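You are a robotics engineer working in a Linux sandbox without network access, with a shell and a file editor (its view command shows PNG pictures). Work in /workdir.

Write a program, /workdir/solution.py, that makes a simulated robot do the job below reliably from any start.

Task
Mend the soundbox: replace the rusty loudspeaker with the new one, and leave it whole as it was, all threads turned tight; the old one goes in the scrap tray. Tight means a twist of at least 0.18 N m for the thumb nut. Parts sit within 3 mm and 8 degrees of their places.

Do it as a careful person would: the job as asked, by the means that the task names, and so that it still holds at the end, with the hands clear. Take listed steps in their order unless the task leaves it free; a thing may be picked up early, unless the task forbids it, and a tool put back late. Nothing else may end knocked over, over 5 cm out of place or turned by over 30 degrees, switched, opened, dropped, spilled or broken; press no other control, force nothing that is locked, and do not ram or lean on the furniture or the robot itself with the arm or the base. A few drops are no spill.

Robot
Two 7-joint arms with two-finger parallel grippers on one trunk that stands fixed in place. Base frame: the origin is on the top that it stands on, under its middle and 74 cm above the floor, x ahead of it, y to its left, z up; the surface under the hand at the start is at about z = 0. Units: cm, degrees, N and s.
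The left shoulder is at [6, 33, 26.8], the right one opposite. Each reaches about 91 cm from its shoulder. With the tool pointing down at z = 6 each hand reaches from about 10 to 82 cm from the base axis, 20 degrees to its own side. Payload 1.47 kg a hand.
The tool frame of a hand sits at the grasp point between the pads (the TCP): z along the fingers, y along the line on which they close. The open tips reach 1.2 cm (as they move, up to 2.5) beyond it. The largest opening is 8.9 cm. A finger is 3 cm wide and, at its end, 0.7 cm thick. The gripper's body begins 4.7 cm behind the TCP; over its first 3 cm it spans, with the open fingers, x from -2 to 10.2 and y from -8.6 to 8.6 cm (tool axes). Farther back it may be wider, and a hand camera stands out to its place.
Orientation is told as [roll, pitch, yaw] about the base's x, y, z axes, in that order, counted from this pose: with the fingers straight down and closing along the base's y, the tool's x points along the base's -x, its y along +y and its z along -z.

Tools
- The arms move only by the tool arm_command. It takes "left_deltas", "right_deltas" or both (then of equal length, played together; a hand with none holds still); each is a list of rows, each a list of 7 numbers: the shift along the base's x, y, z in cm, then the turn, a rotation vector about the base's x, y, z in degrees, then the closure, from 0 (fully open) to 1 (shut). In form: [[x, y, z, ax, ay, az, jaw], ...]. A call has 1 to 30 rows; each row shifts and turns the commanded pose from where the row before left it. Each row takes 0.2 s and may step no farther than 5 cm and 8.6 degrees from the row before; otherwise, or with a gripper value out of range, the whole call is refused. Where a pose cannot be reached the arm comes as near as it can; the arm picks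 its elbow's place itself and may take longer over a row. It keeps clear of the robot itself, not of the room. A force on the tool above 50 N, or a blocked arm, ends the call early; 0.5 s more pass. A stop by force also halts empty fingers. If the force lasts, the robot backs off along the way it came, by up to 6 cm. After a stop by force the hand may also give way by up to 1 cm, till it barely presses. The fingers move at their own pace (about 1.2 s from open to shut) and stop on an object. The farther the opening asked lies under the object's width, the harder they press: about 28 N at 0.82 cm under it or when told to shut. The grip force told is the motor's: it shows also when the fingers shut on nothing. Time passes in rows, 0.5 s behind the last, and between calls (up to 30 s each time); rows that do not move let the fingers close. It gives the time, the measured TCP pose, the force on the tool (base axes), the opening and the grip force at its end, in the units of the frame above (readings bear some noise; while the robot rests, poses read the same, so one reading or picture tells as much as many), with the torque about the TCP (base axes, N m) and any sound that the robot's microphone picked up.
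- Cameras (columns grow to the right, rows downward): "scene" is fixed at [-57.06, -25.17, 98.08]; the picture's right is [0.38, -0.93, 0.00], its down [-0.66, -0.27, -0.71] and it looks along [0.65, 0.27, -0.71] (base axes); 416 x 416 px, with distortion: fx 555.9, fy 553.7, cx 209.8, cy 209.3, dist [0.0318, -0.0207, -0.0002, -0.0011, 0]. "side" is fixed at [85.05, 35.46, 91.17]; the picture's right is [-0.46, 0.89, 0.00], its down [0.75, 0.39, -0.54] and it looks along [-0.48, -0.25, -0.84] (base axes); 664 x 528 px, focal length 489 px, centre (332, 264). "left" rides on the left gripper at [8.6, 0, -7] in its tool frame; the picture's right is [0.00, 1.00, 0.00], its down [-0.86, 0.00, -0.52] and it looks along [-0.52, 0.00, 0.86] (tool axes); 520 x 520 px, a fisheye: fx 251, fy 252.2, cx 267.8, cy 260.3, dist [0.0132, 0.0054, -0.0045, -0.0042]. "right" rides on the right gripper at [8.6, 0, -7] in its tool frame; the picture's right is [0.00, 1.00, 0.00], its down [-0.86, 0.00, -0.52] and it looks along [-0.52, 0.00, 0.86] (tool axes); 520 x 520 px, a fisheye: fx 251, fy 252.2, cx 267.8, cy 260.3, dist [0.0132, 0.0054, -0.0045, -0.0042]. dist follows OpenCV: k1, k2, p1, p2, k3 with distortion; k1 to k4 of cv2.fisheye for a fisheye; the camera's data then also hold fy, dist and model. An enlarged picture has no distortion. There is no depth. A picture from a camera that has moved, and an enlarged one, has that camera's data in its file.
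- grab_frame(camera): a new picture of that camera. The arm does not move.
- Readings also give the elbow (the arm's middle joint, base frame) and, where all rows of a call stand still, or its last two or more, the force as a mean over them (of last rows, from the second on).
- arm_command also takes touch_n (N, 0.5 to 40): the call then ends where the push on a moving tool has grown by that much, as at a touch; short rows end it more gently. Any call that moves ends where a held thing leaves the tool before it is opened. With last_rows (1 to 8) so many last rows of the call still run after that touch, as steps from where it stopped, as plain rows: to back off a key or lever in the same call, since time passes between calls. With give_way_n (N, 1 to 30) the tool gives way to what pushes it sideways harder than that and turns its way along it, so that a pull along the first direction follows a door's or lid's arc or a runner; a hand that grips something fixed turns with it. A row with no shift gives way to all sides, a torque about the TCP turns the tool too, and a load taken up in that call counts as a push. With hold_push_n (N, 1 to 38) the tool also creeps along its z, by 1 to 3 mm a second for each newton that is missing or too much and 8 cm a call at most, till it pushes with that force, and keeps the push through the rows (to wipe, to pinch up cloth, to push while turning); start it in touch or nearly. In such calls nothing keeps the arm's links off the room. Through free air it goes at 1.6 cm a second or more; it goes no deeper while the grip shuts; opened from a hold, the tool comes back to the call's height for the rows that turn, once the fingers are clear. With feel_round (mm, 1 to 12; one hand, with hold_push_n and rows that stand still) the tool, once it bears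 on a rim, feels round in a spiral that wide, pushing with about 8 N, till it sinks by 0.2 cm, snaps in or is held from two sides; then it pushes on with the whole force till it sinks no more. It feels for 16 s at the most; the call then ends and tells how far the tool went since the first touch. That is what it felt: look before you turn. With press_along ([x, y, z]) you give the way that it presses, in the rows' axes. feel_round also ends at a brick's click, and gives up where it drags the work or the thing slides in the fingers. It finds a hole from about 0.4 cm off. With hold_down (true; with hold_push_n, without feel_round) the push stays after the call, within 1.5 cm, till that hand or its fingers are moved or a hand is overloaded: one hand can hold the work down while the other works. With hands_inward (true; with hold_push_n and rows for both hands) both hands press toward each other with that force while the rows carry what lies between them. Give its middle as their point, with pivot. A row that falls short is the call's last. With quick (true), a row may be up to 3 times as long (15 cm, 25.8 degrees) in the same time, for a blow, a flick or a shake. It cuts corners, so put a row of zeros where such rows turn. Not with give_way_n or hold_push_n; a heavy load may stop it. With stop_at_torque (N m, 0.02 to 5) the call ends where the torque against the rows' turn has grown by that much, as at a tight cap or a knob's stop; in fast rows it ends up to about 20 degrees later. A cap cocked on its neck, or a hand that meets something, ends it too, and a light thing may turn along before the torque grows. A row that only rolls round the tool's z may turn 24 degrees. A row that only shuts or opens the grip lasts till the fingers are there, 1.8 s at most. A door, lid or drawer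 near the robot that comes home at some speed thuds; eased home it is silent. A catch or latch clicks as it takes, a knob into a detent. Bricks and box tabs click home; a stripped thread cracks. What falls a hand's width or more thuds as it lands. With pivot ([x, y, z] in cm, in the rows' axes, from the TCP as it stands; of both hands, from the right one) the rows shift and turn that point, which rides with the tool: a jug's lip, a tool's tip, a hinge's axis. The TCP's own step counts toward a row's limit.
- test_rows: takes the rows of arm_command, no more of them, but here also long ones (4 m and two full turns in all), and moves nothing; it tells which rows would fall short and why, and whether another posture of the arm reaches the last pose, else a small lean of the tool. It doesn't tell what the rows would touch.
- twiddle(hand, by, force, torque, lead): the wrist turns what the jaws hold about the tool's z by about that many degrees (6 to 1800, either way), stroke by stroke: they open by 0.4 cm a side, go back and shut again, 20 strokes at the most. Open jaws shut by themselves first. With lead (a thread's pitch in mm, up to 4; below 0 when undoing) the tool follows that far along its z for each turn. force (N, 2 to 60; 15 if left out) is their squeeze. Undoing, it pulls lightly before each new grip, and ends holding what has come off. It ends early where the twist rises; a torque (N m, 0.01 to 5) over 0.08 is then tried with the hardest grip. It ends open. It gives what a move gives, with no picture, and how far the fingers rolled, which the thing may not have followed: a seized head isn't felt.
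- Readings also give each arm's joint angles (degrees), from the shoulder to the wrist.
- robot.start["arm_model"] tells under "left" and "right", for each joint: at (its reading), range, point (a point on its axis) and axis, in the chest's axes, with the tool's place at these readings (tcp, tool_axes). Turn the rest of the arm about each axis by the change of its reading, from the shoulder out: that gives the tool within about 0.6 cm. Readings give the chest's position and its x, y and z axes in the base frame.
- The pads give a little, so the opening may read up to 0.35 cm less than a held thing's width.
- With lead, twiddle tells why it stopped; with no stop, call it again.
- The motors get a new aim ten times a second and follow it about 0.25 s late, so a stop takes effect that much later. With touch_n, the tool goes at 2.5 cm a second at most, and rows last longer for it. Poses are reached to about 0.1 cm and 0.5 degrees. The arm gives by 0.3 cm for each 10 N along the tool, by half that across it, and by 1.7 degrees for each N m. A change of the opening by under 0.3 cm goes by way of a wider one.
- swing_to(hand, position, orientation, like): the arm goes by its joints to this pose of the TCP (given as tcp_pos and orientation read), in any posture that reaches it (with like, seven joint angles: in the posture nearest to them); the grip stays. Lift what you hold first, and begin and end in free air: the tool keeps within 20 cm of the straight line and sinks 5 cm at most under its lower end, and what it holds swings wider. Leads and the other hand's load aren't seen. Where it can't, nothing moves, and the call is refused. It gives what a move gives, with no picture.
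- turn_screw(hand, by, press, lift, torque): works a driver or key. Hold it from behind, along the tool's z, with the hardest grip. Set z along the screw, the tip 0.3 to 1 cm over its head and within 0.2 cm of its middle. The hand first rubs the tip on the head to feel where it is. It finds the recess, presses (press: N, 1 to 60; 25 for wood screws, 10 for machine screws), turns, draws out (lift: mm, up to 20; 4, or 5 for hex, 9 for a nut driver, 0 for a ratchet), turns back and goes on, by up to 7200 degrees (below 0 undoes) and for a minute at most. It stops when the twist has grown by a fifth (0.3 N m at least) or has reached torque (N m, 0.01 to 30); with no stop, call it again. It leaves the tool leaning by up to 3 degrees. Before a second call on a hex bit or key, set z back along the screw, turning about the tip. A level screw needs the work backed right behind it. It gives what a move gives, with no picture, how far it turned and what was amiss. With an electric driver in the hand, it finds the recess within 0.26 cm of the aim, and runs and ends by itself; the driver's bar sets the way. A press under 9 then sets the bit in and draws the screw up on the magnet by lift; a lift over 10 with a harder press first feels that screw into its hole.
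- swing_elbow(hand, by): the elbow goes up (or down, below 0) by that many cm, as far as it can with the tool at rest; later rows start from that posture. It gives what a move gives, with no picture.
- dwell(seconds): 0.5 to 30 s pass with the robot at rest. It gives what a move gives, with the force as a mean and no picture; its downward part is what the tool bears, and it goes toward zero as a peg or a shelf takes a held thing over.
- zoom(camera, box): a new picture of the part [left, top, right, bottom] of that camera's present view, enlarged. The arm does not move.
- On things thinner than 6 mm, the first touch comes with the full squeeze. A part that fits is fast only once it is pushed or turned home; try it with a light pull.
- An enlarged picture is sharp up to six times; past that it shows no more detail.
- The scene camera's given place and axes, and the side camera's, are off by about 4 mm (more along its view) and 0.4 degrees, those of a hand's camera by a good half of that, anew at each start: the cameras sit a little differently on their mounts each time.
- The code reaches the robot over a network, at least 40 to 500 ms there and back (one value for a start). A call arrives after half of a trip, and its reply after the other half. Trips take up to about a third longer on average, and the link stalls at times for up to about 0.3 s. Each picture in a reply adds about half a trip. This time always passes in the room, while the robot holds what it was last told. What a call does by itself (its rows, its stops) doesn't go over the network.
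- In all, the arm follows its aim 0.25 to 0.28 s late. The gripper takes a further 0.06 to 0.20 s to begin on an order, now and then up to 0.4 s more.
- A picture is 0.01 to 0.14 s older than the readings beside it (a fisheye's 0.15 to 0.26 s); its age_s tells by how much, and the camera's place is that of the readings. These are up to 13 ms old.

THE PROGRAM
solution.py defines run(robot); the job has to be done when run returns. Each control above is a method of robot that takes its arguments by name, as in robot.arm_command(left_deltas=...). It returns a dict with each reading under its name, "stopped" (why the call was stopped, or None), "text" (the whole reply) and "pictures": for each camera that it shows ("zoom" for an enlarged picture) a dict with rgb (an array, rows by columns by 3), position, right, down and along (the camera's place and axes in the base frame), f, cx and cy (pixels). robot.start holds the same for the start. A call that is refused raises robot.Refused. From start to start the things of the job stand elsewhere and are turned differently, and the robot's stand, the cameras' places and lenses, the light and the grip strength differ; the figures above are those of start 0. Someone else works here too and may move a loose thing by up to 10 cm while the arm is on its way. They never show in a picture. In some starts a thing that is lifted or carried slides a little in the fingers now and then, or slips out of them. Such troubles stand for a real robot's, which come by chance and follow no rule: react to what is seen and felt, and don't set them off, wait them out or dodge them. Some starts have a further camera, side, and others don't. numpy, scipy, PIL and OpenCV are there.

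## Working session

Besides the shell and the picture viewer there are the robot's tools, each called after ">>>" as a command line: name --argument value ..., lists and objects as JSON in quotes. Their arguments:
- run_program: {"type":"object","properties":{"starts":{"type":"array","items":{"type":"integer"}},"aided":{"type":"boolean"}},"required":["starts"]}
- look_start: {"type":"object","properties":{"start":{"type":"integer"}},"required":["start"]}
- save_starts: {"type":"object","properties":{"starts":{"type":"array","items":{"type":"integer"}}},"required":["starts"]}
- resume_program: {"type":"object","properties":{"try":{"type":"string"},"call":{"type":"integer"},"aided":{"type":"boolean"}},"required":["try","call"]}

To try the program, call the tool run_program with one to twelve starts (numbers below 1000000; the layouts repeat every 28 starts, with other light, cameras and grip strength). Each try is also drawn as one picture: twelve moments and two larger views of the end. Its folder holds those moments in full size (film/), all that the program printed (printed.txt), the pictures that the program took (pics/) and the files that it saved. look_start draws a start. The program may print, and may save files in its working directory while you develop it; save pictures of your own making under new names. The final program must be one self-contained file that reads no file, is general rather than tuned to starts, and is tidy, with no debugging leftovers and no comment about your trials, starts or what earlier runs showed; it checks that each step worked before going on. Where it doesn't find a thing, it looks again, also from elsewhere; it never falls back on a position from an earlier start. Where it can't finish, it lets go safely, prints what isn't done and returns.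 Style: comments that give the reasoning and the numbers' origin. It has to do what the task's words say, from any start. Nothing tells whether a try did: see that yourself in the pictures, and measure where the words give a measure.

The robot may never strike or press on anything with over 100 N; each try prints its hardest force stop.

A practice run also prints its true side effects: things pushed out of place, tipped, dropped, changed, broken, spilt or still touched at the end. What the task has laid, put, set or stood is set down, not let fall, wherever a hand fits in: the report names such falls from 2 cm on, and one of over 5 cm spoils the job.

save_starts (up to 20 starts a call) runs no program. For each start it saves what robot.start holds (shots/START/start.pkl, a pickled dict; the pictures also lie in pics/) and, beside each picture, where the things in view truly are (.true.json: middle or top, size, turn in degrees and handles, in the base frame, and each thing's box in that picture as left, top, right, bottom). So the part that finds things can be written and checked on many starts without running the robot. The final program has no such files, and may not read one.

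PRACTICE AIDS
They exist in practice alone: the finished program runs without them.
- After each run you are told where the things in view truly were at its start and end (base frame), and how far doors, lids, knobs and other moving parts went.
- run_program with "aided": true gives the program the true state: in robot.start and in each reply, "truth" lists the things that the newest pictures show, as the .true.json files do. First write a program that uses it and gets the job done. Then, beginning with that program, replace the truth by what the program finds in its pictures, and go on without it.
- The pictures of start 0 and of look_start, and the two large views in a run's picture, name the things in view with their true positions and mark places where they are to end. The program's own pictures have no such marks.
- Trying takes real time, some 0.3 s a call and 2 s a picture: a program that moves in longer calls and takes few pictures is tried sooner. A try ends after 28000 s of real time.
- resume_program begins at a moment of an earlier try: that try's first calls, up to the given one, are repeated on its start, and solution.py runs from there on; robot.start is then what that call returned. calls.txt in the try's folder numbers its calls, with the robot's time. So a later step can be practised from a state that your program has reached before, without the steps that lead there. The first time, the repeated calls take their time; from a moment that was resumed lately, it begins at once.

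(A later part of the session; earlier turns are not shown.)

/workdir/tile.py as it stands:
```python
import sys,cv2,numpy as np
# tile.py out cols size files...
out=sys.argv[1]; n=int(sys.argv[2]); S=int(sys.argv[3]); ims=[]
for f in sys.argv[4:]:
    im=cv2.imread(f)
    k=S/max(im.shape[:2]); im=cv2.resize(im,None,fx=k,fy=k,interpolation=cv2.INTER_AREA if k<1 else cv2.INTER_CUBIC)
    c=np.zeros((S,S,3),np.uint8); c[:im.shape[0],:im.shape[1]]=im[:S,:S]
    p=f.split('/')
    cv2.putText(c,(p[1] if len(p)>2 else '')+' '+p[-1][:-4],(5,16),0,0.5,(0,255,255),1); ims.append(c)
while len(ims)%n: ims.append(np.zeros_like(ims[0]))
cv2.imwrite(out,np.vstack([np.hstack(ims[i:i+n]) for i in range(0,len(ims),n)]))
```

>>> run_program --starts '[196,197,198,199,200,201,202,203,204,206,207,210]'

```text
start 196: the program ran to its end; ended at 1402 s after 789 calls; force stops 0; side effects: none; picture: runs/062_start196/film.png
truly, at the start (base frame, cm): speaker panel middle [38.3, 12.7, 4.5], turned -103.0 degrees; new loudspeaker middle [60.2, 37.6, 2.3], turned -136.0 degrees; rear cover middle [38.3, 12.7, 5.7], turned -103.0 degrees; thumb nut middle [39.6, 18.4, 8.0], turned -103.0 degrees; thumb nut middle [36.9, 6.9, 8.0], turned -103.0 degrees; pod scrap top [13.4, -10.3, 0.4], turned -161.0 degrees; spares board middle [53.3, 40.2, 0.8], turned -147.0 degrees; leaflet middle [60.2, -2.1, 13.3], turned -132.0 degrees; scrap tray middle [13.4, -10.3, 1.5], turned -161.0 degrees
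truly, at the end (base frame, cm): speaker panel middle [38.1, 12.7, 4.5], turned -103.0 degrees; new loudspeaker middle [38.2, 12.7, 4.4], turned -103.0 degrees; clamp strap middle [38.2, 12.7, 6.5], turned -103.0 degrees; rear cover middle [37.4, 45.0, 3.0], turned -6.0 degrees; thumb nut middle [20.0, 12.1, 0.8], turned -169.0 degrees; thumb nut middle [44.0, 52.0, 0.8], turned -108.0 degrees; rusty loudspeaker middle [13.3, -10.3, 2.0], turned -161.0 degrees; pod scrap top [13.4, -10.3, 0.4], turned -161.0 degrees; scrap tray middle [13.4, -10.3, 1.5], turned -161.0 degrees
Trying to take off the thumb nut: the left arm was stopped: stopped in row 7 (left hand): the held thing left the tool; the commanded pose is now the measured one.
Trying to fit the rear cover: the left arm was stopped: stopped in row 5 (left hand): the held thing left the tool; the commanded pose is now the measured one.
Trying to fit the rear cover: the rear cover is nowhere to be seen.
Trying to fit the rear cover: the rear cover is nowhere to be seen.
Trying to fit the rear cover: the rear cover is nowhere to be seen.
Trying to fit the rear cover: the rear cover is nowhere to be seen.
Trying to fit the rear cover: the rear cover is nowhere to be seen.
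Not done: fit the rear cover; fit the thumb nut; fit the thumb nut.

start 197: the program ran to its end; ended at 1787 s after 574 calls; force stops 0; side effects: none; picture: runs/062_start197/film.png
truly, at the start (base frame, cm): speaker panel middle [40.1, 11.6, 4.5], turned -115.0 degrees; new loudspeaker middle [57.4, 30.5, 1.6], turned -66.0 degrees; rear cover middle [40.1, 11.6, 5.7], turned -115.0 degrees; thumb nut middle [42.5, 16.9, 8.0], turned -115.0 degrees; thumb nut middle [37.6, 6.2, 8.0], turned -115.0 degrees; pod scrap top [13.2, -10.5, 0.4], turned -160.0 degrees; leaflet middle [59.7, -0.5, 13.3], turned -132.0 degrees; spares board middle [49.4, 39.5, 0.8], turned -123.0 degrees; scrap tray middle [13.2, -10.5, 1.5], turned -160.0 degrees
truly, at the end (base frame, cm): speaker panel middle [39.9, 11.7, 4.5], turned -114.0 degrees; new loudspeaker middle [39.8, 11.7, 4.3], turned -114.0 degrees; clamp strap middle [39.9, 11.7, 6.4], turned -114.0 degrees; rear cover middle [39.8, 11.6, 5.7], turned -114.0 degrees; thumb nut middle [42.3, 17.1, 8.0], turned 160.0 degrees; thumb nut middle [37.5, 6.3, 8.0], turned 18.0 degrees; rusty loudspeaker middle [13.2, -10.6, 2.0], turned -160.0 degrees; pod scrap top [13.2, -10.5, 0.4], turned -160.0 degrees; leaflet middle [59.7, -0.5, 13.3], turned -132.0 degrees; spares board middle [49.4, 39.5, 0.8], turned -123.0 degrees
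The soundbox is mended.

start 198: the program ran to its end; ended at 1900 s after 606 calls; force stops 0; side effects: none; picture: runs/062_start198/film.png
truly, at the start (base frame, cm): speaker panel middle [40.8, 9.4, 4.5], turned -153.0 degrees; new loudspeaker middle [63.0, 29.7, 2.1], turned 165.0 degrees; rear cover middle [40.8, 9.4, 5.7], turned -153.0 degrees; thumb nut middle [46.1, 12.0, 8.0], turned -153.0 degrees; thumb nut middle [35.6, 6.7, 8.0], turned -153.0 degrees; pod scrap top [19.4, -7.0, 0.4], turned -154.0 degrees; leaflet middle [55.6, -6.1, 13.3], turned -135.0 degrees; scrap tray middle [19.4, -7.0, 1.5], turned -154.0 degrees; spares board middle [54.2, 32.6, 0.8], turned -127.0 degrees
truly, at the end (base frame, cm): speaker panel middle [40.6, 9.7, 4.5], turned -153.0 degrees; new loudspeaker middle [40.6, 9.7, 4.3], turned -153.0 degrees; clamp strap middle [40.6, 9.6, 6.4], turned -154.0 degrees; rear cover middle [40.6, 9.7, 5.7], turned -154.0 degrees; thumb nut middle [45.9, 12.3, 8.0], turned 89.0 degrees; thumb nut middle [35.4, 7.0, 8.0], turned 109.0 degrees; rusty loudspeaker middle [19.4, -7.0, 2.0], turned 26.0 degrees; pod scrap top [19.4, -7.0, 0.4], turned -154.0 degrees; leaflet middle [55.6, -6.1, 13.3], turned -135.0 degrees; scrap tray middle [19.4, -7.0, 1.5], turned -154.0 degrees; spares board middle [54.2, 32.6, 0.8], turned -127.0 degrees
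The soundbox is mended.

start 199: the program ran to its end; ended at 2092 s after 670 calls; force stops 0; side effects: none; picture: runs/062_start199/film.png
truly, at the start (base frame, cm): speaker panel middle [26.2, 18.1, 4.5], turned -83.0 degrees; new loudspeaker middle [56.2, 24.2, 2.0], turned -22.0 degrees; rear cover middle [26.2, 18.1, 5.7], turned -83.0 degrees; thumb nut middle [25.5, 24.0, 8.0], turned -83.0 degrees; thumb nut middle [26.9, 12.3, 8.0], turned -83.0 degrees; pod scrap top [16.3, -9.4, 0.4], turned -145.0 degrees; leaflet middle [50.7, -9.2, 13.3], turned -131.0 degrees; spares board middle [56.3, 36.2, 0.8], turned -124.0 degrees; scrap tray middle [16.3, -9.4, 1.5], turned -145.0 degrees
truly, at the end (base frame, cm): speaker panel middle [25.9, 18.3, 4.5], turned -83.0 degrees; new loudspeaker middle [25.8, 18.2, 4.3], turned -83.0 degrees; rear cover middle [25.8, 18.2, 5.7], turned -84.0 degrees; thumb nut middle [25.2, 24.1, 8.0], turned 59.0 degrees; thumb nut middle [26.5, 12.4, 8.0], turned 53.0 degrees; rusty loudspeaker middle [16.3, -9.4, 2.0], turned -145.0 degrees; pod scrap top [16.3, -9.4, 0.4], turned -145.0 degrees; leaflet middle [50.7, -9.2, 13.3], turned -131.0 degrees; scrap tray middle [16.3, -9.4, 1.5], turned -145.0 degrees
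Trying to take off the thumb nut: the thumb nut has slipped out of the fingers.
Trying to fit the thumb nut: the thumb nut has fallen over.
Trying to fit the thumb nut: the left arm was stopped: stopped in row 2 (left hand): the held thing left the tool; the commanded pose is now the measured one.
The soundbox is mended.

start 200: the program ran to its end; ended at 1940 s after 607 calls; force stops 0; side effects: none; picture: runs/062_start200/film.png
truly, at the start (base frame, cm): speaker panel middle [28.7, 17.0, 4.5], turned -140.0 degrees; new loudspeaker middle [62.0, 33.8, 2.1], turned -128.0 degrees; rear cover middle [28.7, 17.0, 5.7], turned -140.0 degrees; thumb nut middle [33.2, 20.8, 8.0], turned -140.0 degrees; thumb nut middle [24.2, 13.2, 8.0], turned -140.0 degrees; pod scrap top [16.5, -5.2, 0.4], turned -133.0 degrees; leaflet middle [54.7, -8.0, 13.3], turned -134.0 degrees; spares board middle [54.6, 40.5, 0.8], turned -169.0 degrees; scrap tray middle [16.5, -5.2, 1.5], turned -133.0 degrees
truly, at the end (base frame, cm): speaker panel middle [27.8, 17.6, 4.5], turned -143.0 degrees; clamp strap middle [27.8, 17.6, 6.4], turned -143.0 degrees; rear cover middle [27.8, 17.6, 5.7], turned -143.0 degrees; thumb nut middle [32.5, 21.1, 8.0], turned 117.0 degrees; thumb nut middle [23.1, 14.0, 8.0], turned 126.0 degrees; rusty loudspeaker middle [16.5, -5.2, 2.0], turned 47.0 degrees; pod scrap top [16.5, -5.2, 0.4], turned -133.0 degrees; scrap tray middle [16.5, -5.2, 1.5], turned -133.0 degrees; leaflet middle [54.7, -8.0, 13.3], turned -134.0 degrees
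The soundbox is mended.

start 201: the program ran to its end; ended at 1941 s after 581 calls; force stops 0; side effects: none; picture: runs/062_start201/film.png
truly, at the start (base frame, cm): speaker panel middle [24.7, 20.2, 4.5], turned -153.0 degrees; new loudspeaker middle [50.4, 26.2, 1.6], turned 65.0 degrees; rear cover middle [24.7, 20.2, 5.7], turned -153.0 degrees; thumb nut middle [29.9, 22.8, 8.0], turned -153.0 degrees; thumb nut middle [19.4, 17.5, 8.0], turned -153.0 degrees; pod scrap top [11.9, -9.7, 0.4], turned -134.0 degrees; leaflet middle [52.7, 2.9, 13.3], turned -129.0 degrees; spares board middle [46.1, 37.9, 0.8], turned -130.0 degrees; scrap tray middle [11.9, -9.7, 1.5], turned -134.0 degrees
truly, at the end (base frame, cm): speaker panel middle [24.4, 20.5, 4.5], turned -153.0 degrees; new loudspeaker middle [24.4, 20.5, 4.3], turned -153.0 degrees; clamp strap middle [24.4, 20.5, 6.4], turned -153.0 degrees; rear cover middle [24.4, 20.5, 5.7], turned -153.0 degrees; thumb nut middle [29.7, 23.2, 8.0], turned 87.0 degrees; thumb nut middle [19.2, 17.8, 8.0], turned 103.0 degrees; rusty loudspeaker middle [11.9, -9.8, 2.0], turned 46.0 degrees; pod scrap top [11.9, -9.7, 0.4], turned -134.0 degrees; leaflet middle [52.7, 2.9, 13.3], turned -129.0 degrees; scrap tray middle [11.9, -9.7, 1.5], turned -134.0 degrees; spares board middle [46.1, 37.9, 0.8], turned -130.0 degrees
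The soundbox is mended.

start 202: the program ran to its end; ended at 1839 s after 600 calls; force stops 0; side effects: none; picture: runs/062_start202/film.png
truly, at the start (base frame, cm): speaker panel middle [33.5, 15.2, 4.5], turned -164.0 degrees; new loudspeaker middle [55.3, 38.2, 2.7], turned -9.0 degrees; rear cover middle [33.5, 15.2, 5.7], turned -164.0 degrees; thumb nut middle [39.2, 16.8, 8.0], turned -164.0 degrees; thumb nut middle [27.9, 13.6, 8.0], turned -164.0 degrees; pod scrap top [18.1, -8.7, 0.4], turned -155.0 degrees; leaflet middle [60.9, -0.5, 13.3], turned -139.0 degrees; spares board middle [48.4, 34.7, 0.8], turned -126.0 degrees; scrap tray middle [18.1, -8.7, 1.5], turned -155.0 degrees
truly, at the end (base frame, cm): speaker panel middle [33.2, 15.5, 4.5], turned -165.0 degrees; new loudspeaker middle [33.2, 15.4, 4.3], turned -165.0 degrees; clamp strap middle [33.3, 15.5, 6.4], turned -165.0 degrees; rear cover middle [33.2, 15.5, 5.7], turned -165.0 degrees; thumb nut middle [38.9, 17.1, 8.0], turned 118.0 degrees; thumb nut middle [27.6, 13.9, 8.0], turned 89.0 degrees; rusty loudspeaker middle [18.1, -8.8, 2.0], turned 25.0 degrees; pod scrap top [18.1, -8.7, 0.4], turned -155.0 degrees; scrap tray middle [18.1, -8.7, 1.5], turned -155.0 degrees; leaflet middle [60.9, -0.5, 13.3], turned -139.0 degrees; spares board middle [48.4, 34.7, 0.8], turned -126.0 degrees
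The soundbox is mended.

start 203: the program ran to its end; ended at 1983 s after 596 calls; force stops 0; side effects: none; picture: runs/062_start203/film.png
truly, at the start (base frame, cm): speaker panel middle [22.1, 15.3, 4.5], turned -141.0 degrees; new loudspeaker middle [42.8, 25.1, 2.0], turned -139.0 degrees; rear cover middle [22.1, 15.3, 5.7], turned -141.0 degrees; thumb nut middle [26.6, 19.0, 8.0], turned -141.0 degrees; thumb nut middle [17.5, 11.5, 8.0], turned -141.0 degrees; pod scrap top [9.2, -11.4, 0.4], turned -148.0 degrees; leaflet middle [50.6, -3.2, 13.3], turned -139.0 degrees; spares board middle [43.8, 34.8, 0.8], turned -149.0 degrees
truly, at the end (base frame, cm): speaker panel middle [21.7, 15.6, 4.5], turned -141.0 degrees; new loudspeaker middle [21.7, 15.7, 4.3], turned -141.0 degrees; clamp strap middle [21.7, 15.6, 6.4], turned -141.0 degrees; rear cover middle [21.7, 15.7, 5.7], turned -141.0 degrees; thumb nut middle [26.3, 19.4, 8.0], turned 149.0 degrees; thumb nut middle [17.2, 11.9, 8.0], turned -174.0 degrees; rusty loudspeaker middle [9.2, -11.3, 2.0], turned 32.0 degrees; pod scrap top [9.2, -11.4, 0.4], turned -148.0 degrees; scrap tray middle [9.2, -11.4, 1.5], turned -148.0 degrees; leaflet middle [50.6, -3.2, 13.3], turned -139.0 degrees; spares board middle [43.8, 34.8, 0.8], turned -149.0 degrees
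The soundbox is mended.

start 204: the program ran to its end; ended at 1786 s after 623 calls; force stops 0; side effects: none; picture: runs/062_start204/film.png
truly, at the start (base frame, cm): speaker panel middle [34.7, 17.4, 4.5], turned -137.0 degrees; new loudspeaker middle [47.2, 10.9, 1.6], turned -145.0 degrees; rear cover middle [34.7, 17.4, 5.7], turned -137.0 degrees; thumb nut middle [39.0, 21.4, 8.0], turned -137.0 degrees; thumb nut middle [30.4, 13.4, 8.0], turned -137.0 degrees; pod scrap top [18.3, -9.2, 0.4], turned -155.0 degrees; leaflet middle [54.2, -8.8, 13.3], turned -136.0 degrees; spares board middle [51.5, 33.9, 0.8], turned -136.0 degrees; scrap tray middle [18.3, -9.2, 1.5], turned -155.0 degrees
truly, at the end (base frame, cm): speaker panel middle [34.2, 17.6, 4.5], turned -137.0 degrees; new loudspeaker middle [34.2, 17.7, 4.3], turned -137.0 degrees; clamp strap middle [34.1, 17.6, 6.4], turned -137.0 degrees; rear cover middle [34.2, 17.7, 5.7], turned -137.0 degrees; thumb nut middle [38.5, 21.6, 8.0], turned 138.0 degrees; thumb nut middle [29.9, 13.6, 8.0], turned 138.0 degrees; rusty loudspeaker middle [18.2, -9.1, 2.0], turned 25.0 degrees; pod scrap top [18.3, -9.2, 0.4], turned -155.0 degrees; leaflet middle [54.2, -8.8, 13.3], turned -136.0 degrees; scrap tray middle [18.3, -9.2, 1.5], turned -155.0 degrees; spares board middle [51.5, 33.9, 0.8], turned -136.0 degrees
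The soundbox is mended.

start 206: the program ran to its end; ended at 1873 s after 641 calls; force stops 0; side effects: none; picture: runs/062_start206/film.png
truly, at the start (base frame, cm): speaker panel middle [38.1, 16.0, 4.5], turned -62.0 degrees; new loudspeaker middle [39.5, 41.0, 2.0], turned -98.0 degrees; rear cover middle [38.1, 16.0, 5.7], turned -62.0 degrees; thumb nut middle [35.3, 21.2, 8.0], turned -62.0 degrees; thumb nut middle [40.9, 10.8, 8.0], turned -62.0 degrees; pod scrap top [48.1, -15.2, 0.4], turned -120.0 degrees; scrap tray middle [48.1, -15.2, 1.5], turned -120.0 degrees; leaflet middle [61.7, 24.8, 13.3], turned -92.0 degrees; spares board middle [33.2, 45.8, 0.8], turned -108.0 degrees
truly, at the end (base frame, cm): speaker panel middle [37.9, 16.0, 4.5], turned -62.0 degrees; new loudspeaker middle [37.9, 16.0, 4.3], turned -61.0 degrees; clamp strap middle [37.9, 15.9, 6.4], turned -62.0 degrees; rear cover middle [37.8, 16.0, 5.7], turned -62.0 degrees; thumb nut middle [35.1, 21.2, 8.0], turned 128.0 degrees; thumb nut middle [40.7, 10.8, 8.0], turned 99.0 degrees; rusty loudspeaker middle [48.0, -15.3, 2.0], turned -120.0 degrees; pod scrap top [48.1, -15.2, 0.4], turned -120.0 degrees; leaflet middle [61.7, 24.8, 13.3], turned -92.0 degrees; spares board middle [33.2, 45.8, 0.8], turned -108.0 degrees
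The soundbox is mended.

start 207: the program ran to its end; ended at 2117 s after 630 calls; force stops 0; side effects: none; picture: runs/062_start207/film.png
truly, at the start (base frame, cm): speaker panel middle [22.2, 20.2, 4.5], turned -166.0 degrees; new loudspeaker middle [46.2, 43.4, 3.2], turned -171.0 degrees; rear cover middle [22.2, 20.2, 5.7], turned -166.0 degrees; thumb nut middle [27.9, 21.6, 8.0], turned -166.0 degrees; thumb nut middle [16.5, 18.7, 8.0], turned -166.0 degrees; pod scrap top [10.1, -10.0, 0.4], turned -137.0 degrees; leaflet middle [50.6, 6.6, 13.3], turned -131.0 degrees; spares board middle [42.7, 42.1, 0.8], turned -146.0 degrees
truly, at the end (base frame, cm): speaker panel middle [21.9, 20.5, 4.5], turned -165.0 degrees; new loudspeaker middle [21.9, 20.5, 4.3], turned -165.0 degrees; clamp strap middle [21.9, 20.5, 6.4], turned -165.0 degrees; rear cover middle [21.9, 20.5, 5.7], turned -165.0 degrees; thumb nut middle [27.7, 22.0, 8.0], turned 112.0 degrees; thumb nut middle [16.2, 19.0, 8.0], turned -179.0 degrees; rusty loudspeaker middle [10.1, -9.9, 2.0], turned 43.0 degrees; pod scrap top [10.1, -10.0, 0.4], turned -137.0 degrees; leaflet middle [50.6, 6.6, 13.3], turned -131.0 degrees; scrap tray middle [10.1, -10.0, 1.5], turned -137.0 degrees; spares board middle [42.7, 42.1, 0.8], turned -146.0 degrees
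Trying to fit the thumb nut: the thumb nut did not come tight.
The soundbox is mended.

start 210: the program ran to its end; ended at 1961 s after 569 calls; force stops 0; side effects: none; picture: runs/062_start210/film.png
truly, at the start (base frame, cm): speaker panel middle [21.3, 18.9, 4.5], turned -158.0 degrees; new loudspeaker middle [50.2, 29.5, 2.1], turned -156.0 degrees; rear cover middle [21.3, 18.9, 5.7], turned -158.0 degrees; thumb nut middle [26.7, 21.1, 8.0], turned -158.0 degrees; thumb nut middle [15.8, 16.6, 8.0], turned -158.0 degrees; pod scrap top [12.0, -13.2, 0.4], turned -155.0 degrees; leaflet middle [48.7, 3.7, 13.3], turned -136.0 degrees; spares board middle [45.1, 37.7, 0.8], turned -105.0 degrees
truly, at the end (base frame, cm): speaker panel middle [21.0, 19.3, 4.5], turned -159.0 degrees; new loudspeaker middle [21.0, 19.2, 4.3], turned -158.0 degrees; clamp strap middle [21.0, 19.3, 6.4], turned -159.0 degrees; rear cover middle [21.0, 19.3, 5.7], turned -159.0 degrees; thumb nut middle [26.5, 21.4, 8.0], turned 120.0 degrees; thumb nut middle [15.5, 17.1, 8.0], turned 62.0 degrees; rusty loudspeaker middle [12.1, -13.3, 2.0], turned 25.0 degrees; pod scrap top [12.0, -13.2, 0.4], turned -155.0 degrees; leaflet middle [48.7, 3.7, 13.3], turned -136.0 degrees; scrap tray middle [12.0, -13.2, 1.5], turned -155.0 degrees
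The soundbox is mended.
```

```bash
cd /workdir; ls runs/062_start196/pics/*.png | sed 's/.*\///' | sort -n | tr '\n' ' ' | tail -c 1500
```

```text
_left.png 512_zoom.png 513_zoom.png 514_right.png 515_zoom.png 516_zoom.png 517_scene.png 518_zoom.png 519_zoom.png 520_side.png 521_zoom.png 522_zoom.png 534_left.png 535_zoom.png 536_zoom.png 546_left.png 547_zoom.png 548_zoom.png 554_left.png 555_zoom.png 560_left.png 561_zoom.png 562_zoom.png 567_left.png 568_zoom.png 570_zoom.png 573_left.png 574_zoom.png 575_zoom.png 580_left.png 581_zoom.png 582_right.png 583_zoom.png 584_zoom.png 585_scene.png 586_zoom.png 587_zoom.png 588_side.png 589_zoom.png 590_zoom.png 602_left.png 603_zoom.png 604_zoom.png 614_left.png 615_zoom.png 616_zoom.png 622_left.png 623_zoom.png 628_left.png 629_zoom.png 630_zoom.png 636_left.png 637_zoom.png 638_zoom.png 654_left.png 655_zoom.png 656_zoom.png 673_left.png 674_zoom.png 675_zoom.png 676_right.png 677_zoom.png 678_zoom.png 679_scene.png 680_zoom.png 681_zoom.png 682_side.png 683_zoom.png 684_zoom.png 691_left.png 692_zoom.png 693_zoom.png 699_left.png 700_zoom.png 705_left.png 706_zoom.png 707_zoom.png 712_left.png 713_zoom.png 714_zoom.png 731_left.png 732_zoom.png 733_zoom.png 749_left.png 750_zoom.png 751_zoom.png 758_left.png 759_zoom.png 760_zoom.png 761_right.png 762_zoom.png 763_zoom.png 764_scene.png 765_zoom.png 766_zoom.png 767_side.png 768_zoom.png 769_zoom.png 781_left.png 782_zoom.png 783_zoom.png 793_left.png 794_zoom.png 795_zoom.png 801_left.png 802_zoom.png 815_left.png 816_zoom.png 817_zoom.png 833_left.png 834_zoom.png 835_zoom.png 840_left.png 841_zoom.png 842_zoom.png 
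```

```bash
cd /workdir && P=runs/062_start196/pics; ls $P/*.png | sed 's/.*\///' | sort -n | tr '\n' ' ' | grep -o "4[6-9][0-9]_[a-z]*.png\|50[0-9]_[a-z]*.png\|51[01]_[a-z]*.png" | tr '\n' ' '; python3 tile.py /tmp/t.png 3 400 $(ls $P/*.png | awk -F/ '{split($NF,a,"_"); if (a[1]+0>=497 && a[1]+0<=513) print}' | head -6)
```

```text
468_left.png 469_zoom.png 470_zoom.png 475_left.png 476_zoom.png 482_left.png 483_zoom.png 484_zoom.png 489_left.png 490_zoom.png 491_zoom.png 496_left.png 497_zoom.png 498_zoom.png 503_left.png 504_zoom.png 505_zoom.png 511_left.png 
```

View /tmp/t.png

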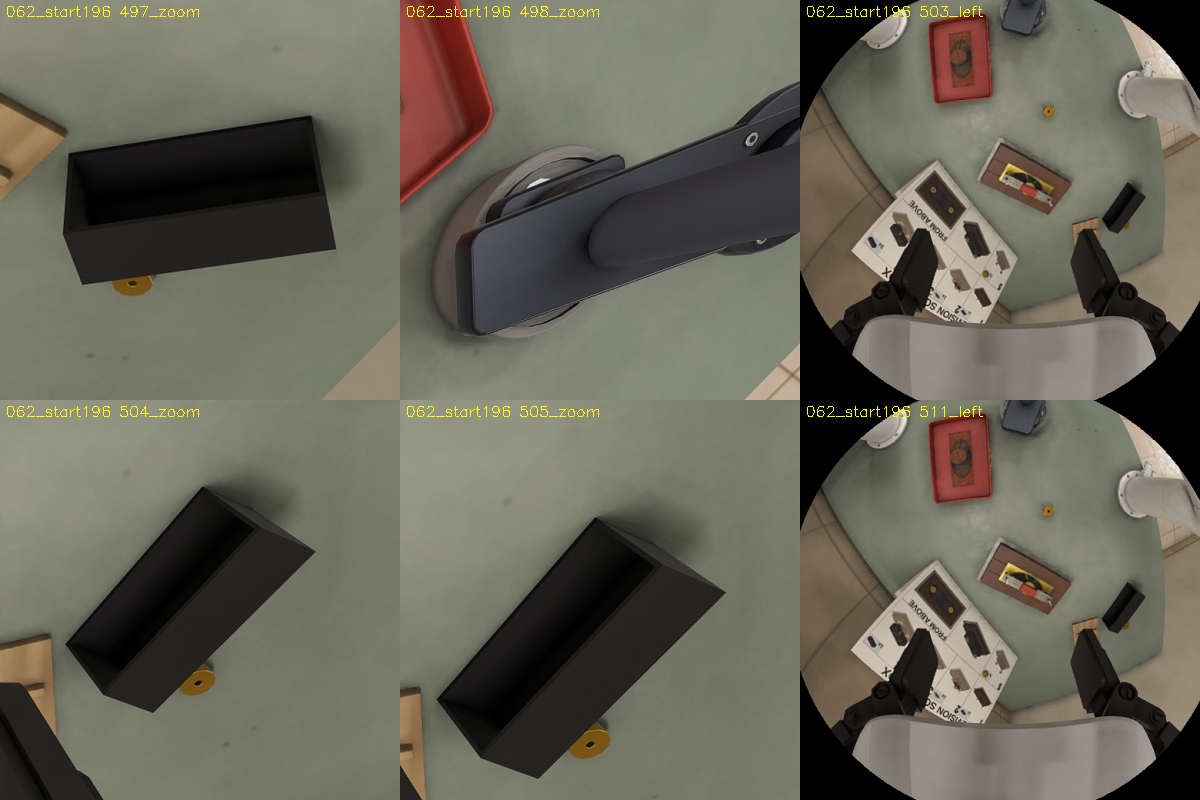

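```bash
cd /workdir && ls keep; diff -u /tmp/src_040fix/e_job.py keep/src_topple/e_job.py | grep '^[+-]' | cut -c1-170; diff -u /tmp/src_040fix/c_things.py keep/src_topple/c_things.py | grep '^[+-]' | cut -c1-170; diff -u /tmp/src_040fix/f_work.py keep/src_topple/f_work.py | grep '^[+-]' | cut -c1-170
```

```text
final_061.py
s168.pk
src_039
src_040fix
src_046
src_048
src_050
src_059
src_061
src_topple
--- /tmp/src_040fix/e_job.py	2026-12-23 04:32:29.083482448 +0000
+++ keep/src_topple/e_job.py	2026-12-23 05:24:30.714064244 +0000
+        self.lost = None  # a part that has slipped out of the fingers, till it is fit to be picked up again
+    def is_toppled(self, part, view, T):
+        """Whether a long part lies on its side or back near a level pose; if so, its pose is kept."""
+        shape, screens = part.all_round(), self.screens(part, T)
+        T, edges = best_fit(view, shape, topplings(view, part, T), LOOSE, screens)
+        log_fit(self, view, shape, T, edges, tag="toppled", name=part.name)  #DBG
+        if edges > GOOD_EDGES and tilt_of(T) > 45:
+            part.pose = T
+        return part.pose is T
+
-        found = search(view, thing, near, radius)
+        # A toppled part shows only some of its colours.
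+        may_topple = thing is self.lost and thing not in self.nuts
+        least = 0.4 if may_topple else 0.55
+        found = search(view, thing, near, radius, least=least)
-            found += search(view, thing, self.panel.pose[:3, 3], 10, top, 2)
+            found += search(view, thing, self.panel.pose[:3, 3], 10, top, 2, least)
-            for _, T in search(close, thing, T[:3, 3], 3, T[2, 3], 1):
+            for _, T in search(close, thing, T[:3, 3], 3, T[2, 3], 1, least):
+                if may_topple and self.is_toppled(thing, close, T):
+                    return True
--- /tmp/src_040fix/c_things.py	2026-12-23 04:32:29.083419578 +0000
+++ keep/src_topple/c_things.py	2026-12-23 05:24:30.714024534 +0000
-def search(view, thing, near, radius, height=0.0, count=4):
+def search(view, thing, near, radius, height=0.0, count=4, least=0.55):
-    return [(score, T) for score, T in found if score > 0.55]
+    return [(score, T) for score, T in found if score > least]
+
+def topplings(view, thing, T):
+    """A long part in all the ways it can lie, on a face or on two edges, in the same place in the picture as a level pose."""
+    poses = []
+    for bank, shift in product((0, 90, -90, 104, -104, 147, -147, 180), (0, 0.6, -0.6)):
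+        lying = T @ pose((0, shift, 0)) @ banked(bank) @ pose((0, 0, -thing.size[2] / 2))
+        lying[2, 3] += T[2, 3] - thing.vertices(lying)[:, 2].min()
+        rise, ray = (lying @ pose((0, 0, thing.size[2] / 2)))[2, 3] - T[2, 3] - thing.size[2] / 2, view.eye - T[:3, 3]
+        poses.append(pose([*(ray[:2] / ray[2] * rise), 0]) @ lying)
+    return poses
--- /tmp/src_040fix/f_work.py	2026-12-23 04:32:29.083748318 +0000
+++ keep/src_topple/f_work.py	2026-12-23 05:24:30.714088464 +0000
-        self.lost = None  # a part that has slipped out of the fingers, till it is fit to be picked up again
-        self.rolling = None  # the point of the pads at which a nut is held to be rolled over
+        self.release = None  # the hand's pitch at which to let go of a part that was picked up as it had fallen
-        if not self.check(part) or tilt_of(part.pose) > 8:
-            self.lost = part
-            raise Setback(f"the {part.name} does not lie as it was set down")
+        lost, self.lost = self.lost, part
+        if not self.check(part):
+            self.find([part], [arm])
+        if tilt_of(part.pose) > 8:
+            raise Setback(f"the {part.name} does not lie flat")
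+        self.lost = lost
-                options.append((cost[index] + max(0, 3.5 - around) + max(map(self.awkwardness, (hand, leaning))), T))
+                options.append((cost[index] + max(0, (6.5 if self.release == 0 else 3.5) - around) + max(map(self.awkwardness, (hand, leaning))), T))
-        if part is not None and arm.gap < part.width - 0.6:
+        if part is not None and arm.gap < (part.width - 0.6 if self.release is None else 0.6):
-            self.lost, self.carried, self.rolling = part, None, None
+            self.lost, self.carried, self.release = part, None, None
+        elif self.lost:
+            self.turn_over(self.lost)
-            if self.rolling:
-                self.tip_out(nut)
+            if self.release is not None:
+                self.lay_out(nut)
-        arm.spread(nut.width + 1.4)
-        log("   TIP", r2(apply(nut.pose, NUT_MIDDLE)), pitch, round(arm.polar(grip)[2]))  #DBG
+        self.pinch(nut, grip, nut.width, RELEASE_PITCH)
+
+    def turn_over(self, part):
+        """A long part that has fallen on its side or back is taken to open table and tipped, a quarter turn at a time."""
+        for _ in range(5):
+            if self.release is None:
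+                if tilt_of(part.pose) < 45:
+                    return
+                self.grip_toppled(part)
+            self.lay_out(part)
+            if tilt_of(part.pose) > 45:
+                self.pull_over(part)
+        raise Setback(f"the {part.name} could not be turned over")
+
+    def grip_toppled(self, part):
+        """Takes a toppled part across its upper 2 cm, which leaves out the cover's handle."""
+        square = banked(90 * round(bank_of(part.pose) / 90))
+        y, z = part.vertices(square)[:, 1:].T
+        tips = max(z.max() - 2, z.min() + 0.3)
+        y = y[z > tips]
+        middle = part.pose @ inv(square) @ pose((0, (y.min() + y.max()) / 2, tips + finger_reach(np.ptp(y))))
+        grips = [middle @ pose(yaw=turn) @ pitched(lean, (0, 0, -1.8)) for lean in (0, 18, -18) for turn in (0, 180)]
+        grips.sort(key=lambda T: self.awkwardness(T) + tilt_of(T) / 8 + 8 * self.obstruction(T, np.ptp(y) + 1.4, part))
+        _, grip = self.go([(at_height(grip, max(grip[2, 3] + 4, CLEAR + 2)), grip) for grip in grips])
+        self.pinch(part, grip, np.ptp(y), 0)
+
+    def pull_over(self, part):
+        """Tips a part as one does a book: the fingertips press on its top, 0.4 from the edge, and draw that edge over."""
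+        arm, bank, options = self.arm, bank_of(part.pose), []
+        for turn in (0, 180) if abs(bank) > 170 else [180 * (bank < 0)]:
+            # In these axes the part is to fall toward +y, about the line on which it stands.
+            level = pose([*part.pose[:2, 3], 0], yaw_of(part.pose) + turn)
+            y, z = (part.vertices(inv(level) @ part.pose) - part.vertices(part.pose).min(0) * [0, 0, 1])[:, 1:].T
+            foot, edge = pose((0, y[z < 0.25].max(), 0)), (y + z / 2).argmax()
+            tips = pose((0, y[edge] - 0.4, z[edge]))
+            arc = [(foot @ banked(-angle) @ inv(foot) @ tips)[:3, 3] for angle in range(0, 91, 10)]
+            arc = [point for point in arc if point[2] > 0.3]
+            arc.append(arc[-1] + [0, 1.5, 0])
+            for yaw in (90, -90):
+                hands = [level @ pose(point + [0, 1.5, finger_reach(5)], yaw) for point in arc]
+                options.append([at_height(hands[0], CLEAR + 2), *hands])
+        options.sort(key=lambda hands: self.awkwardness(hands[1]) + 8 * self.obstruction(hands[-1], 5, part))
+        _, *arc = self.go(options)
+        arm.spread(5)
+        log("   PUSH", round(bank), r2(arc[0][:3, 3]), r2(arc[-1][:3, 3]))  #DBG
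+        if not arm.move(raised(arc[0], 0.6), step=0.5, touch_n=4):
+            arm.settle(raised(arc[0], 0.6), 0.07)
+            arm.move(raised(arc[0], -0.4), step=0.08, touch_n=2.5)
+            arm.play(differences([T for pair in zip(arc, arc[1:]) for T in np.linspace(*pair, 3, endpoint=False)] + arc[-1:]), hold_push_n=4)
+        self.look_down_for(part)
+
+    def pinch(self, part, grip, width, release):
+        """Comes straight down to a grip on a fallen part, and lifts it."""
+        arm = self.arm
+        arm.spread(width + 1.4)
+        log("   TIP", r2(six_of(grip)), round(width, 2), release, round(arm.polar(grip)[2]))  #DBG
-        if abs(arm.gap - nut.width) > 0.4:
-            arm.spread(nut.width + 1.4)
-            raise Setback("the fingers missed the thumb nut")
-        self.carried, self.held, self.rolling = nut, inv(arm.pose) @ nut.pose, point
+        if abs(arm.gap - width) > 0.4:
+            arm.spread(width + 1.4)
+            raise Setback(f"the fingers missed the {part.name}")
+        self.carried, self.held, self.release = part, inv(arm.pose) @ part.pose, release
-    def tip_out(self, nut):
-        """Sets the nut down on open table with the hand pitched the other way."""
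-        arm, point = self.arm, self.rolling
-        middles = [arm.from_polar(*arm.polar(T)[:2], nut.width / 2, 0) for T in self.free_spots(nut, RELEASE_PITCH)]
-        _, hand = self.go([(at_height(T, self.travel_height()), T @ pitched(RELEASE_PITCH) @ inv(pose(point))) for T in middles])
-        arm.move(at_height(hand, arm.pose[2, 3]))
+    def lay_out(self, part):
+        """Lowers a pinched part over open table till it or a fingertip rests, lets go, and looks how it lies."""
+        arm, options = self.arm, []
+        for spot in self.free_spots(part, self.release):
+            level = pose([*spot[:2, 3], self.travel_height()], yaw_of(spot) - yaw_of(self.held))
+            hand = level @ pitched(self.release)
+            lowest = np.r_[part.vertices(hand @ self.held), apply(hand, hand_underside(arm.gap))][:, 2].min()
+            options.append((level, hand, raised(hand, -lowest)))
+        _, leaning, hand = self.go(options)
+        arm.move(leaning)
-            arm.move(raised(hand, -0.8), step=0.15, touch_n=2.5)
-        nut.pose, self.carried, self.rolling = pose([*apply(hand, point)[:2], 0]), None, None
-        arm.spread(nut.width + 1.4)
-        self.look_down_for(nut)
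+            arm.move(raised(hand, -0.5), step=0.15, touch_n=2.5)
+        part.pose, self.carried, self.release = pose([*(hand @ self.held)[:2, 3], 0], yaw_of(hand @ self.held)), None, None
+        arm.spread(arm.gap + 1.4)
+        self.look_down_for(part)
-            if self.rolling:
-                self.tip_out(self.carried)
+            if self.release is not None:
+                self.lay_out(self.carried)
```

```bash
cd /workdir && sed -n '1,88p;102,185p' src/c_things.py | cut -c1-165; cat run_top.py | cut -c1-150; cat run_res.py | cut -c1-170
```

```text
# ---------------------------------------------------------------------------------------------------------------------
# The things of the job. Their sizes were measured in enlarged pictures and between the fingers.
# ---------------------------------------------------------------------------------------------------------------------

STUD_X = 5.9  # the two studs stand this far from the panel's middle
STUD_TOP = 9.0
NUT_MIDDLE = (0, 0, 1.0)  # of the nut's rim, which stands on a hub 0.5 high
HOLE = 0.6  # square holes, on studs of 0.4: 1 mm of play each way

# How far a first guess may be off (x, y, z, then turns about them), for a thing that lies flat and for one that may not.
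FLAT = (1, 1, 0.4, 0.4, 0.4, 6)
LEVEL = (0.3, 0.3, 0, 0, 0, 1)
LOOSE = (1, 1, 0.8, 8, 6, 6)


class Thing(Shape):
    """A shape with its colours, the way to hold it, and its pose as last seen."""

    def __init__(self, name, size, seat=0.0, width=0.0, grip=0.0, plate=0.0, symmetry=180):
        super().__init__()
        self.name = name
        self.size = np.array(size)
        self.seat = seat  # the height of its underside when it is built in
        self.width = width  # between the pads
        self.grip = grip  # the height of the TCP over its underside
        self.plate = plate  # the height over its underside at which the studs enter it
        self.symmetry = symmetry
        self.spots = []
        self.pose = None

    def paint(self, colours, z, *places):
        """Notes the colours to be seen at some places, and at their mirror images in both axes."""
        mirrored = {(x * i, y * j) for x, y in places for i in (1, -1) for j in (1, -1)}
        self.spots.append((colours, z, np.array(sorted(mirrored), float)))
        return self

    def holes(self, z):
        for x in (STUD_X, -STUD_X):
            self.mark(rectangle(HOLE, HOLE, x), z, weight=3)
        return self

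    def corners(self, T, margin=0.0):
        outline = rectangle(*(self.size[:2] + 2 * margin))
        return apply(T, np.r_[np.c_[outline, np.zeros(4)], np.c_[outline, np.full(4, self.size[2])]])


def make_panel():
    panel = Thing("panel", (23, 13, 2.8))
    panel.solid(rectangle(23, 13), 0, 0.4, top=0.4).solid(rectangle(21, 11), 0.4, 2.8, sides=1, foot=1, shades=(REDDER, LIGHTER, DARKER))
    for x in (STUD_X, -STUD_X):
        panel.solid(oval(0.6, x=x, corners=6), 2.8, STUD_TOP, top=0)
    panel.paint("brown", 2.8, (9.3, 4.3), (5, 4.5), (0, 4.5), (9.3, 0)).paint("brown black rust brass", 2.8, (4, 1))
    return panel.paint("table", 0, (14, 0), (13.5, 6), (8, 9), (0, 9))


def make_speaker(name, colour):
    speaker = Thing(name, (13.4, 5, 3.1), seat=2.8, width=3.6, grip=4.3)
    speaker.solid(rectangle(13.4, 5), 0, 0.3).holes(0.3).mark(oval(9, 4.4), 0.63, 0.3, DARKER)
    speaker.solid(oval(3.6), 1.9, 2.8, top=0).solid(oval(3.22), 2.8, 3.1)
    speaker.paint(colour, 0.9, (5.5, 1.3), (4, 1.9)).paint(colour, 3.7, (0.6, 0.6))
    return speaker.paint("black", 1.5, (3, 0.9)).paint("table tan red brown", 0.5, (8.5, 0), (5.5, 4.2))


def make_strap():
    strap = Thing("clamp strap", (13.4, 1.8, 1.1), seat=5.9, width=1.78, grip=2.8)
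    strap.solid(rectangle(13.4, 1.8), 0, 0.3).holes(0.3).solid(rectangle(3.83, 1.78), 0.3, 1.1, foot=1)
    strap.paint("red", 1.1, (1.3, 0.3)).paint("steel glare", 0.3, (3.3, 0.3), (4.8, 0.3))
    return strap.paint("table brown black tan", 0, (0, 2.6), (4, 2))


def make_cover():
    cover = Thing("rear cover", (14.6, 5.9, 5.85), seat=2.8, width=1.62, grip=7.25, plate=4.2)
    cover.solid(rectangle(14.6, 5.9), 0, 4.48, sides=1, foot=1).holes(4.48)
    cover.solid(rectangle(3.6, 1.62), 4.48, 5.85, top=0)
    for x in (2.5, 3, 3.5, 4):
        cover.mark(rectangle(0.13, 4.4, x), 4.48, 0.3, LIGHTER).mark(rectangle(0.13, 4.4, -x), 4.48, 0.3, LIGHTER)
    cover.paint("black", 4.48, (6.3, 2), (1, 2)).paint("black", 0, (6.3, 2), (0, 2))
    return cover.paint("table brown tan red", 2.2, (10.5, 0), (5, 6.2))


def make_nut():
    nut = Thing("thumb nut", (2.6, 2.6, 1.5), seat=7.3, width=2.6, grip=2.75, symmetry=30)
    # Its chamfer makes a second edge 0.5 mm inside the outline, but only at the outline does the colour change.
    nut.solid(oval(2.62, corners=12), 0.5, 1.44, sides=1, foot=1, shades=(YELLOWER, ANY, YELLOWER)).mark(oval(0.58, corners=12), 1.5, 0.3)
    nut.solid(oval(1.6, corners=12), 0, 0.5, top=0, sides=0.5, foot=0.5)
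    return nut.paint("brass glare", 1.5, (0.55, 0.55)).paint("table brown black tan red", 0.7, (2.8, 0), (2, 2), (0, 2.8))


def search(view, thing, near, radius, height=0.0, count=4):
    """The level poses within radius of a point at which the picture best shows a thing's colours, with their scores."""
    cell = 0.5 if thing.size[1] < 10 else 1.0
    border = int(16 / cell)
    axis = np.arange(-int(radius / cell) - border, int(radius / cell) + border + 1) * cell
    x, y = np.meshgrid(near[0] + axis, near[1] + axis, indexing="ij")
    layers = []
    for colours, z, places in thing.spots:
        points = np.c_[x.ravel(), y.ravel(), np.full(x.size, z + height)]
        # What is out of sight speaks neither for nor against.
        layer = np.where(view.sees(points), view.shows(colours, points), 0.35).astype(np.float32)
        layers.append((cv2.GaussianBlur(layer.reshape(x.shape), (0, 0), 0.35 / cell), places))
    yaws, inner = np.arange(0, thing.symmetry, 7.5 if thing.symmetry > 30 else 30), len(axis) - 2 * border
    scores = np.ones((len(yaws), inner, inner), np.float32)
    for score, yaw in zip(scores, yaws):
        for layer, places in layers:
            shifts = np.round(places @ pose(yaw=yaw)[:2, :2].T / cell).astype(int) + border
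            score *= 0.15 + 0.85 * sum(layer[i:i + inner, j:j + inner] for i, j in shifts) / len(shifts)
    found = []
    for _ in range(count):
        k, i, j = np.unravel_index(scores.argmax(), scores.shape)
        score = float(scores[k, i, j]) ** (1 / len(layers))
        found.append((score, pose((x[i + border, j + border], y[i + border, j + border], height), yaws[k])))
        around = int(min(3, 0.6 * thing.size[0]) / cell)
        scores[:, max(i - around, 0):i + around + 1, max(j - around, 0):j + around + 1] = 0
    return [(score, T) for score, T in found if score > 0.55]


def colour_score(view, thing, T, screens=()):
    """How well the picture shows a thing's colours at a pose, as far as they are in sight; on the scale of search."""
    shares = []
    for colours, z, places in thing.spots:
        points = apply(T, np.c_[places, np.full(len(places), z)])
        shown = view.shows(colours, points)[view.sees(points, screens)]
        shares.append(0.15 + 0.85 * (shown.sum() + 0.3) / (len(shown) + 0.5))
    return float(np.prod(shares) ** (1 / len(shares)))


def at_known_height(view, thing, T, z, screens=()):
    """One picture tells distance worst of all; this slides a fit along the line of sight to a level pose at a height."""
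    ray = view.eye - apply(T, [0, 0, thing.size[2] / 2])
    level = pose(T[:3, 3] + ray * (z - T[2, 3]) / ray[2], yaw_of(T))
    return fit([view], thing, level, LEVEL, screens, (3, 2))[0]


def best_fit(view, thing, guesses, freedom, screens=()):
    """Fits a thing from several guesses; returns the best pose and the share of its edges that the picture shows."""

    def merit(result):
        # Where the picture leaves it open, as when a thing's ends are out of sight, the first guess holds.
        return result[1] - 0.05 * norm(result[0][:3, 3] - guesses[0][:3, 3])

    reach = float(np.clip(0.6 * view.scale(guesses[0][:3, 3]), 5, 16))
    rough = [fit([view], thing, T, freedom, screens, (reach, reach * 0.7, reach * 0.4, 3), 7) for T in guesses]
    return max((fit([view], thing, T, freedom, screens, (4, 3, 2)) for T, _ in sorted(rough, key=merit)[-2:]), key=merit)


def nearby(thing, T):
    """A pose, and others around it from which a fit may start."""
    shifts = [(0, 0, 0), (0.6, 0, 0), (-0.6, 0, 0), (0, 0.6, 0), (0, -0.6, 0)]
    if not thing.width:
        # Seen from afar, the panel and the tray are told worst along their length and in height.
        shifts += [(1.8, 0, 0), (-1.8, 0, 0), (0, 0, 0.4), (0, 0, -0.4)]
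    return [T @ pose(shift, yaw) for shift in shifts for yaw in (0, 15)[:1 + (thing.symmetry < 180)]]


def leanings(view, thing, T):
    """A level pose, and the same one propped up at a side or an end, in the same place in the picture."""
    poses, middle = [], T[:3, 3] + [0, 0, 1.2]
    for roll, pitch in product((0, 11, -11, 22, -22), (0, 10, -10)):
        leaning = T @ nudge([0, 0, 0, roll, pitch, 0])
        rise = T[2, 3] - thing.corners(leaning)[:, 2].min()
        ray = view.eye - middle
        leaning[:3, 3] += ray / ray[2] * (rise - 0.6) + [0, 0, 0.6]
        poses.append(leaning)
    if thing.symmetry < 180:
        # A nut can also lean steeply, or stand on its rim.
        poses += [T @ pose((0, 0, 0.3), yaw) @ pitched(pitch, NUT_MIDDLE) @ pose(yaw=spin)
                  for yaw in range(0, 360, 30) for pitch, spin in ((35, 0), (35, 15), (60, 0))]
        poses += [start @ pose((0, 0, 0.3), yaw) @ pitched(90, NUT_MIDDLE) for start in nearby(thing, T)[::2] for yaw in range(0, 360, 20)]
    return poses


# ---- practice only: topples the long parts on purpose and lets the recovery deal with them
import random, pickle
def truth(b, part):
    th = [t for c in (b.arm.name, "scene") for t in b.robot.grab_frame(camera=c)["truth"] if t["name"] == part.name][:1]
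    return [(t["centre"], t["yaw"], t["tilt"]) for t in th]
def dump(self):
    ix = {id(t): i for i, t in enumerate(self.things)}; n = lambda t: None if t is None else ix[id(t)]
    pickle.dump(dict(start=getattr(self, "first", None) or dict(self.robot.start), arm=self.arm.name, mount=self.arm.mount, focal=self.arm.focal_share
                     built={n(t): p for t, p in self.built.items()}, carried=n(self.carried), held=self.held, lost=n(self.lost), label=self.label,
                     bare=self.table.bare, bounds=self.table.bounds, closure=self.arm.closure), open(f"state{self.readings['time']:.0f}.pk", "wb"))
def load(robot, file):
    s = pickle.load(open(file, "rb")); now = dict(robot.start)
    class R:
        def __getattr__(self, k): return s["start"] if k == "start" else getattr(robot, k)
    b = Mender(R()); b.readings.update({k: v for k, v in now.items() if k not in ("pictures",)})
    b.arm = b.arms[s["arm"]]; b.arm.mount, b.arm.focal_share, b.calibrated, b.arm.closure = s["mount"], s["focal"], True, s["closure"]
    t = lambda i: None if i is None else b.things[i]
    for th, p in zip(b.things, s["poses"]): th.pose = p
    b.built = {t(i): p for i, p in s["built"].items()}; b.carried, b.held, b.lost, b.label = t(s["carried"]), s["held"], t(s["lost"]), s["label"]
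    b.table.bare, b.table.bounds = s["bare"], s["bounds"]
    b.arm.call("dwell", seconds=0.5)
    return b
EXPECT = [None]
_look = Mender.look_down_for
def look(self, part):
    before = part.pose
    try: _look(self, part)
    except Setback as t: log("SETBACK", t)
    tr = truth(self, part)
    log("TRUTH", COUNT[0], part.name, tr, "seen", r2(apply(part.pose, (0, 0, part.size[2] / 2))), round(yaw_of(part.pose)), "bank", round(bank_of(part
    if tr and CHEAT:
        (c, yaw, tilt), want = tr[0], EXPECT[0]
        opts = [pose(c, yaw + k) @ banked(s * tilt) @ pose((0, 0, -part.size[2] / 2)) for k in (0, 180) for s in (1, -1)]
        part.pose = min(opts, key=lambda T: norm(T[:3, 2] - want[:3, 2]) + 0.01 * norm(T[:3, 0] - want[:3, 0])); log("   CHEAT", COUNT[0], r2(six_of(p
Mender.look_down_for = look
_push, _lay = Mender.pull_over, Mender.lay_out
def push(self, part):
    _go, T = self.go, part.pose
    def go(options):
        r = _go(options); d = r[-1][:3, 3] - r[1][:3, 3]; d[2] = 0; ax = np.cross([0, 0, 1], d / norm(d))
        EXPECT[0] = nudge([0, 0, 0, *(ax * 70)]) @ T; self.go = _go; return r
    self.go = go
    try: _push(self, part)
    finally: self.go = _go
def lay(self, part):
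    _spread = self.arm.spread; held = self.held
    def spread(gap): EXPECT[0] = self.arm.pose @ held; self.arm.spread = _spread; _spread(gap)
    self.arm.spread = spread
    try: _lay(self, part)
    finally: self.arm.spread = _spread
Mender.pull_over, Mender.lay_out = push, lay
_bank = bank_of
def away(b, part):
    global bank_of
    real = _bank(part.pose); calls = [-math.copysign(100, real if abs(real) > 45 else random.choice((1, -1)))]
    bank_of = lambda T: calls.pop() if calls else _bank(T)
    try: b.pull_over(part)
    finally: bank_of = _bank
def attempt(b, action, tries=5):
    for k in range(tries):
        try:
            if k: b.recover()
            action(); return True
        except (Setback, b.robot.Refused) as t: log("SETBACK", t)
    return False
def run(robot):
    if STATE: b = load(robot, STATE)
    else:
        b = Mender(robot); attempt(b, b.begin)
        for verb, action, part in b.steps()[:4]: attempt(b, lambda: action(part))
        dump(b)
    for name, back in PLAN:
        part = getattr(b, name); log("STEP", name, back)
        def topple():
            b.take(part); b.release = 0; b.lost = part; b.lay_out(part)
            for _ in range(3):
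                if tilt_of(part.pose) < (135 if back else 45): away(b, part)
        try: topple()
        except (Setback, robot.Refused) as t: log("SETBACK", t)
        ok = attempt(b, lambda: b.turn_over(part) if not b.carried or b.release is not None else b.put_aside(part), 3); 
        log("RESULT", name, ok, truth(b, part)); print(name, ok, end="; ")
        b.lost = None
        if b.carried: break
CHEAT, STATE, PLAN = True, "/workdir/runs/041_start0/state808.pk", [("cover", 1), ("strap", 1), ("new", 1)]

# ---- practice only: goes on from a dumped state (resume_program)
import pickle
def load(robot, file):
    s = pickle.load(open(file, "rb")); now = dict(robot.start)
    class R:
        def __getattr__(self, k): return s["start"] if k == "start" else getattr(robot, k)
    b = Mender(R()); b.readings.update({k: v for k, v in now.items() if k not in ("pictures",)})
    b.arm = b.arms[s["arm"]]; b.arm.mount, b.arm.focal_share, b.calibrated, b.arm.closure = s["mount"], s["focal"], True, s["closure"]
    t = lambda i: None if i is None else b.things[i]
    for th, p in zip(b.things, s["poses"]): th.pose = p
    b.built = {t(i): p for i, p in s["built"].items()}; b.carried, b.held, b.lost, b.label, b.rolling = t(s["carried"]), s["held"], t(s["lost"]), s["label"], s["rolling"]
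    if s["bare"] is not None: b.table.bare, b.table.bounds = s["bare"], s["bounds"]
    b.arm.call("dwell", seconds=0.5)
    return b, s["index"]
def run(robot):
    m, first = load(robot, STATE)
    for index, (verb, action, part) in list(enumerate(m.steps(), 1))[first - 1:first - 1 + COUNT_STEPS]:
        log("STEP", verb, part.name)
        for attempt in range(TRIES):
            try:
                if attempt or index == first: m.recover()
                action(part); break
            except (Setback, robot.Refused) as trouble:
                print(verb, part.name, trouble); log("SETBACK", trouble); dump(m, index)
        else: break
```

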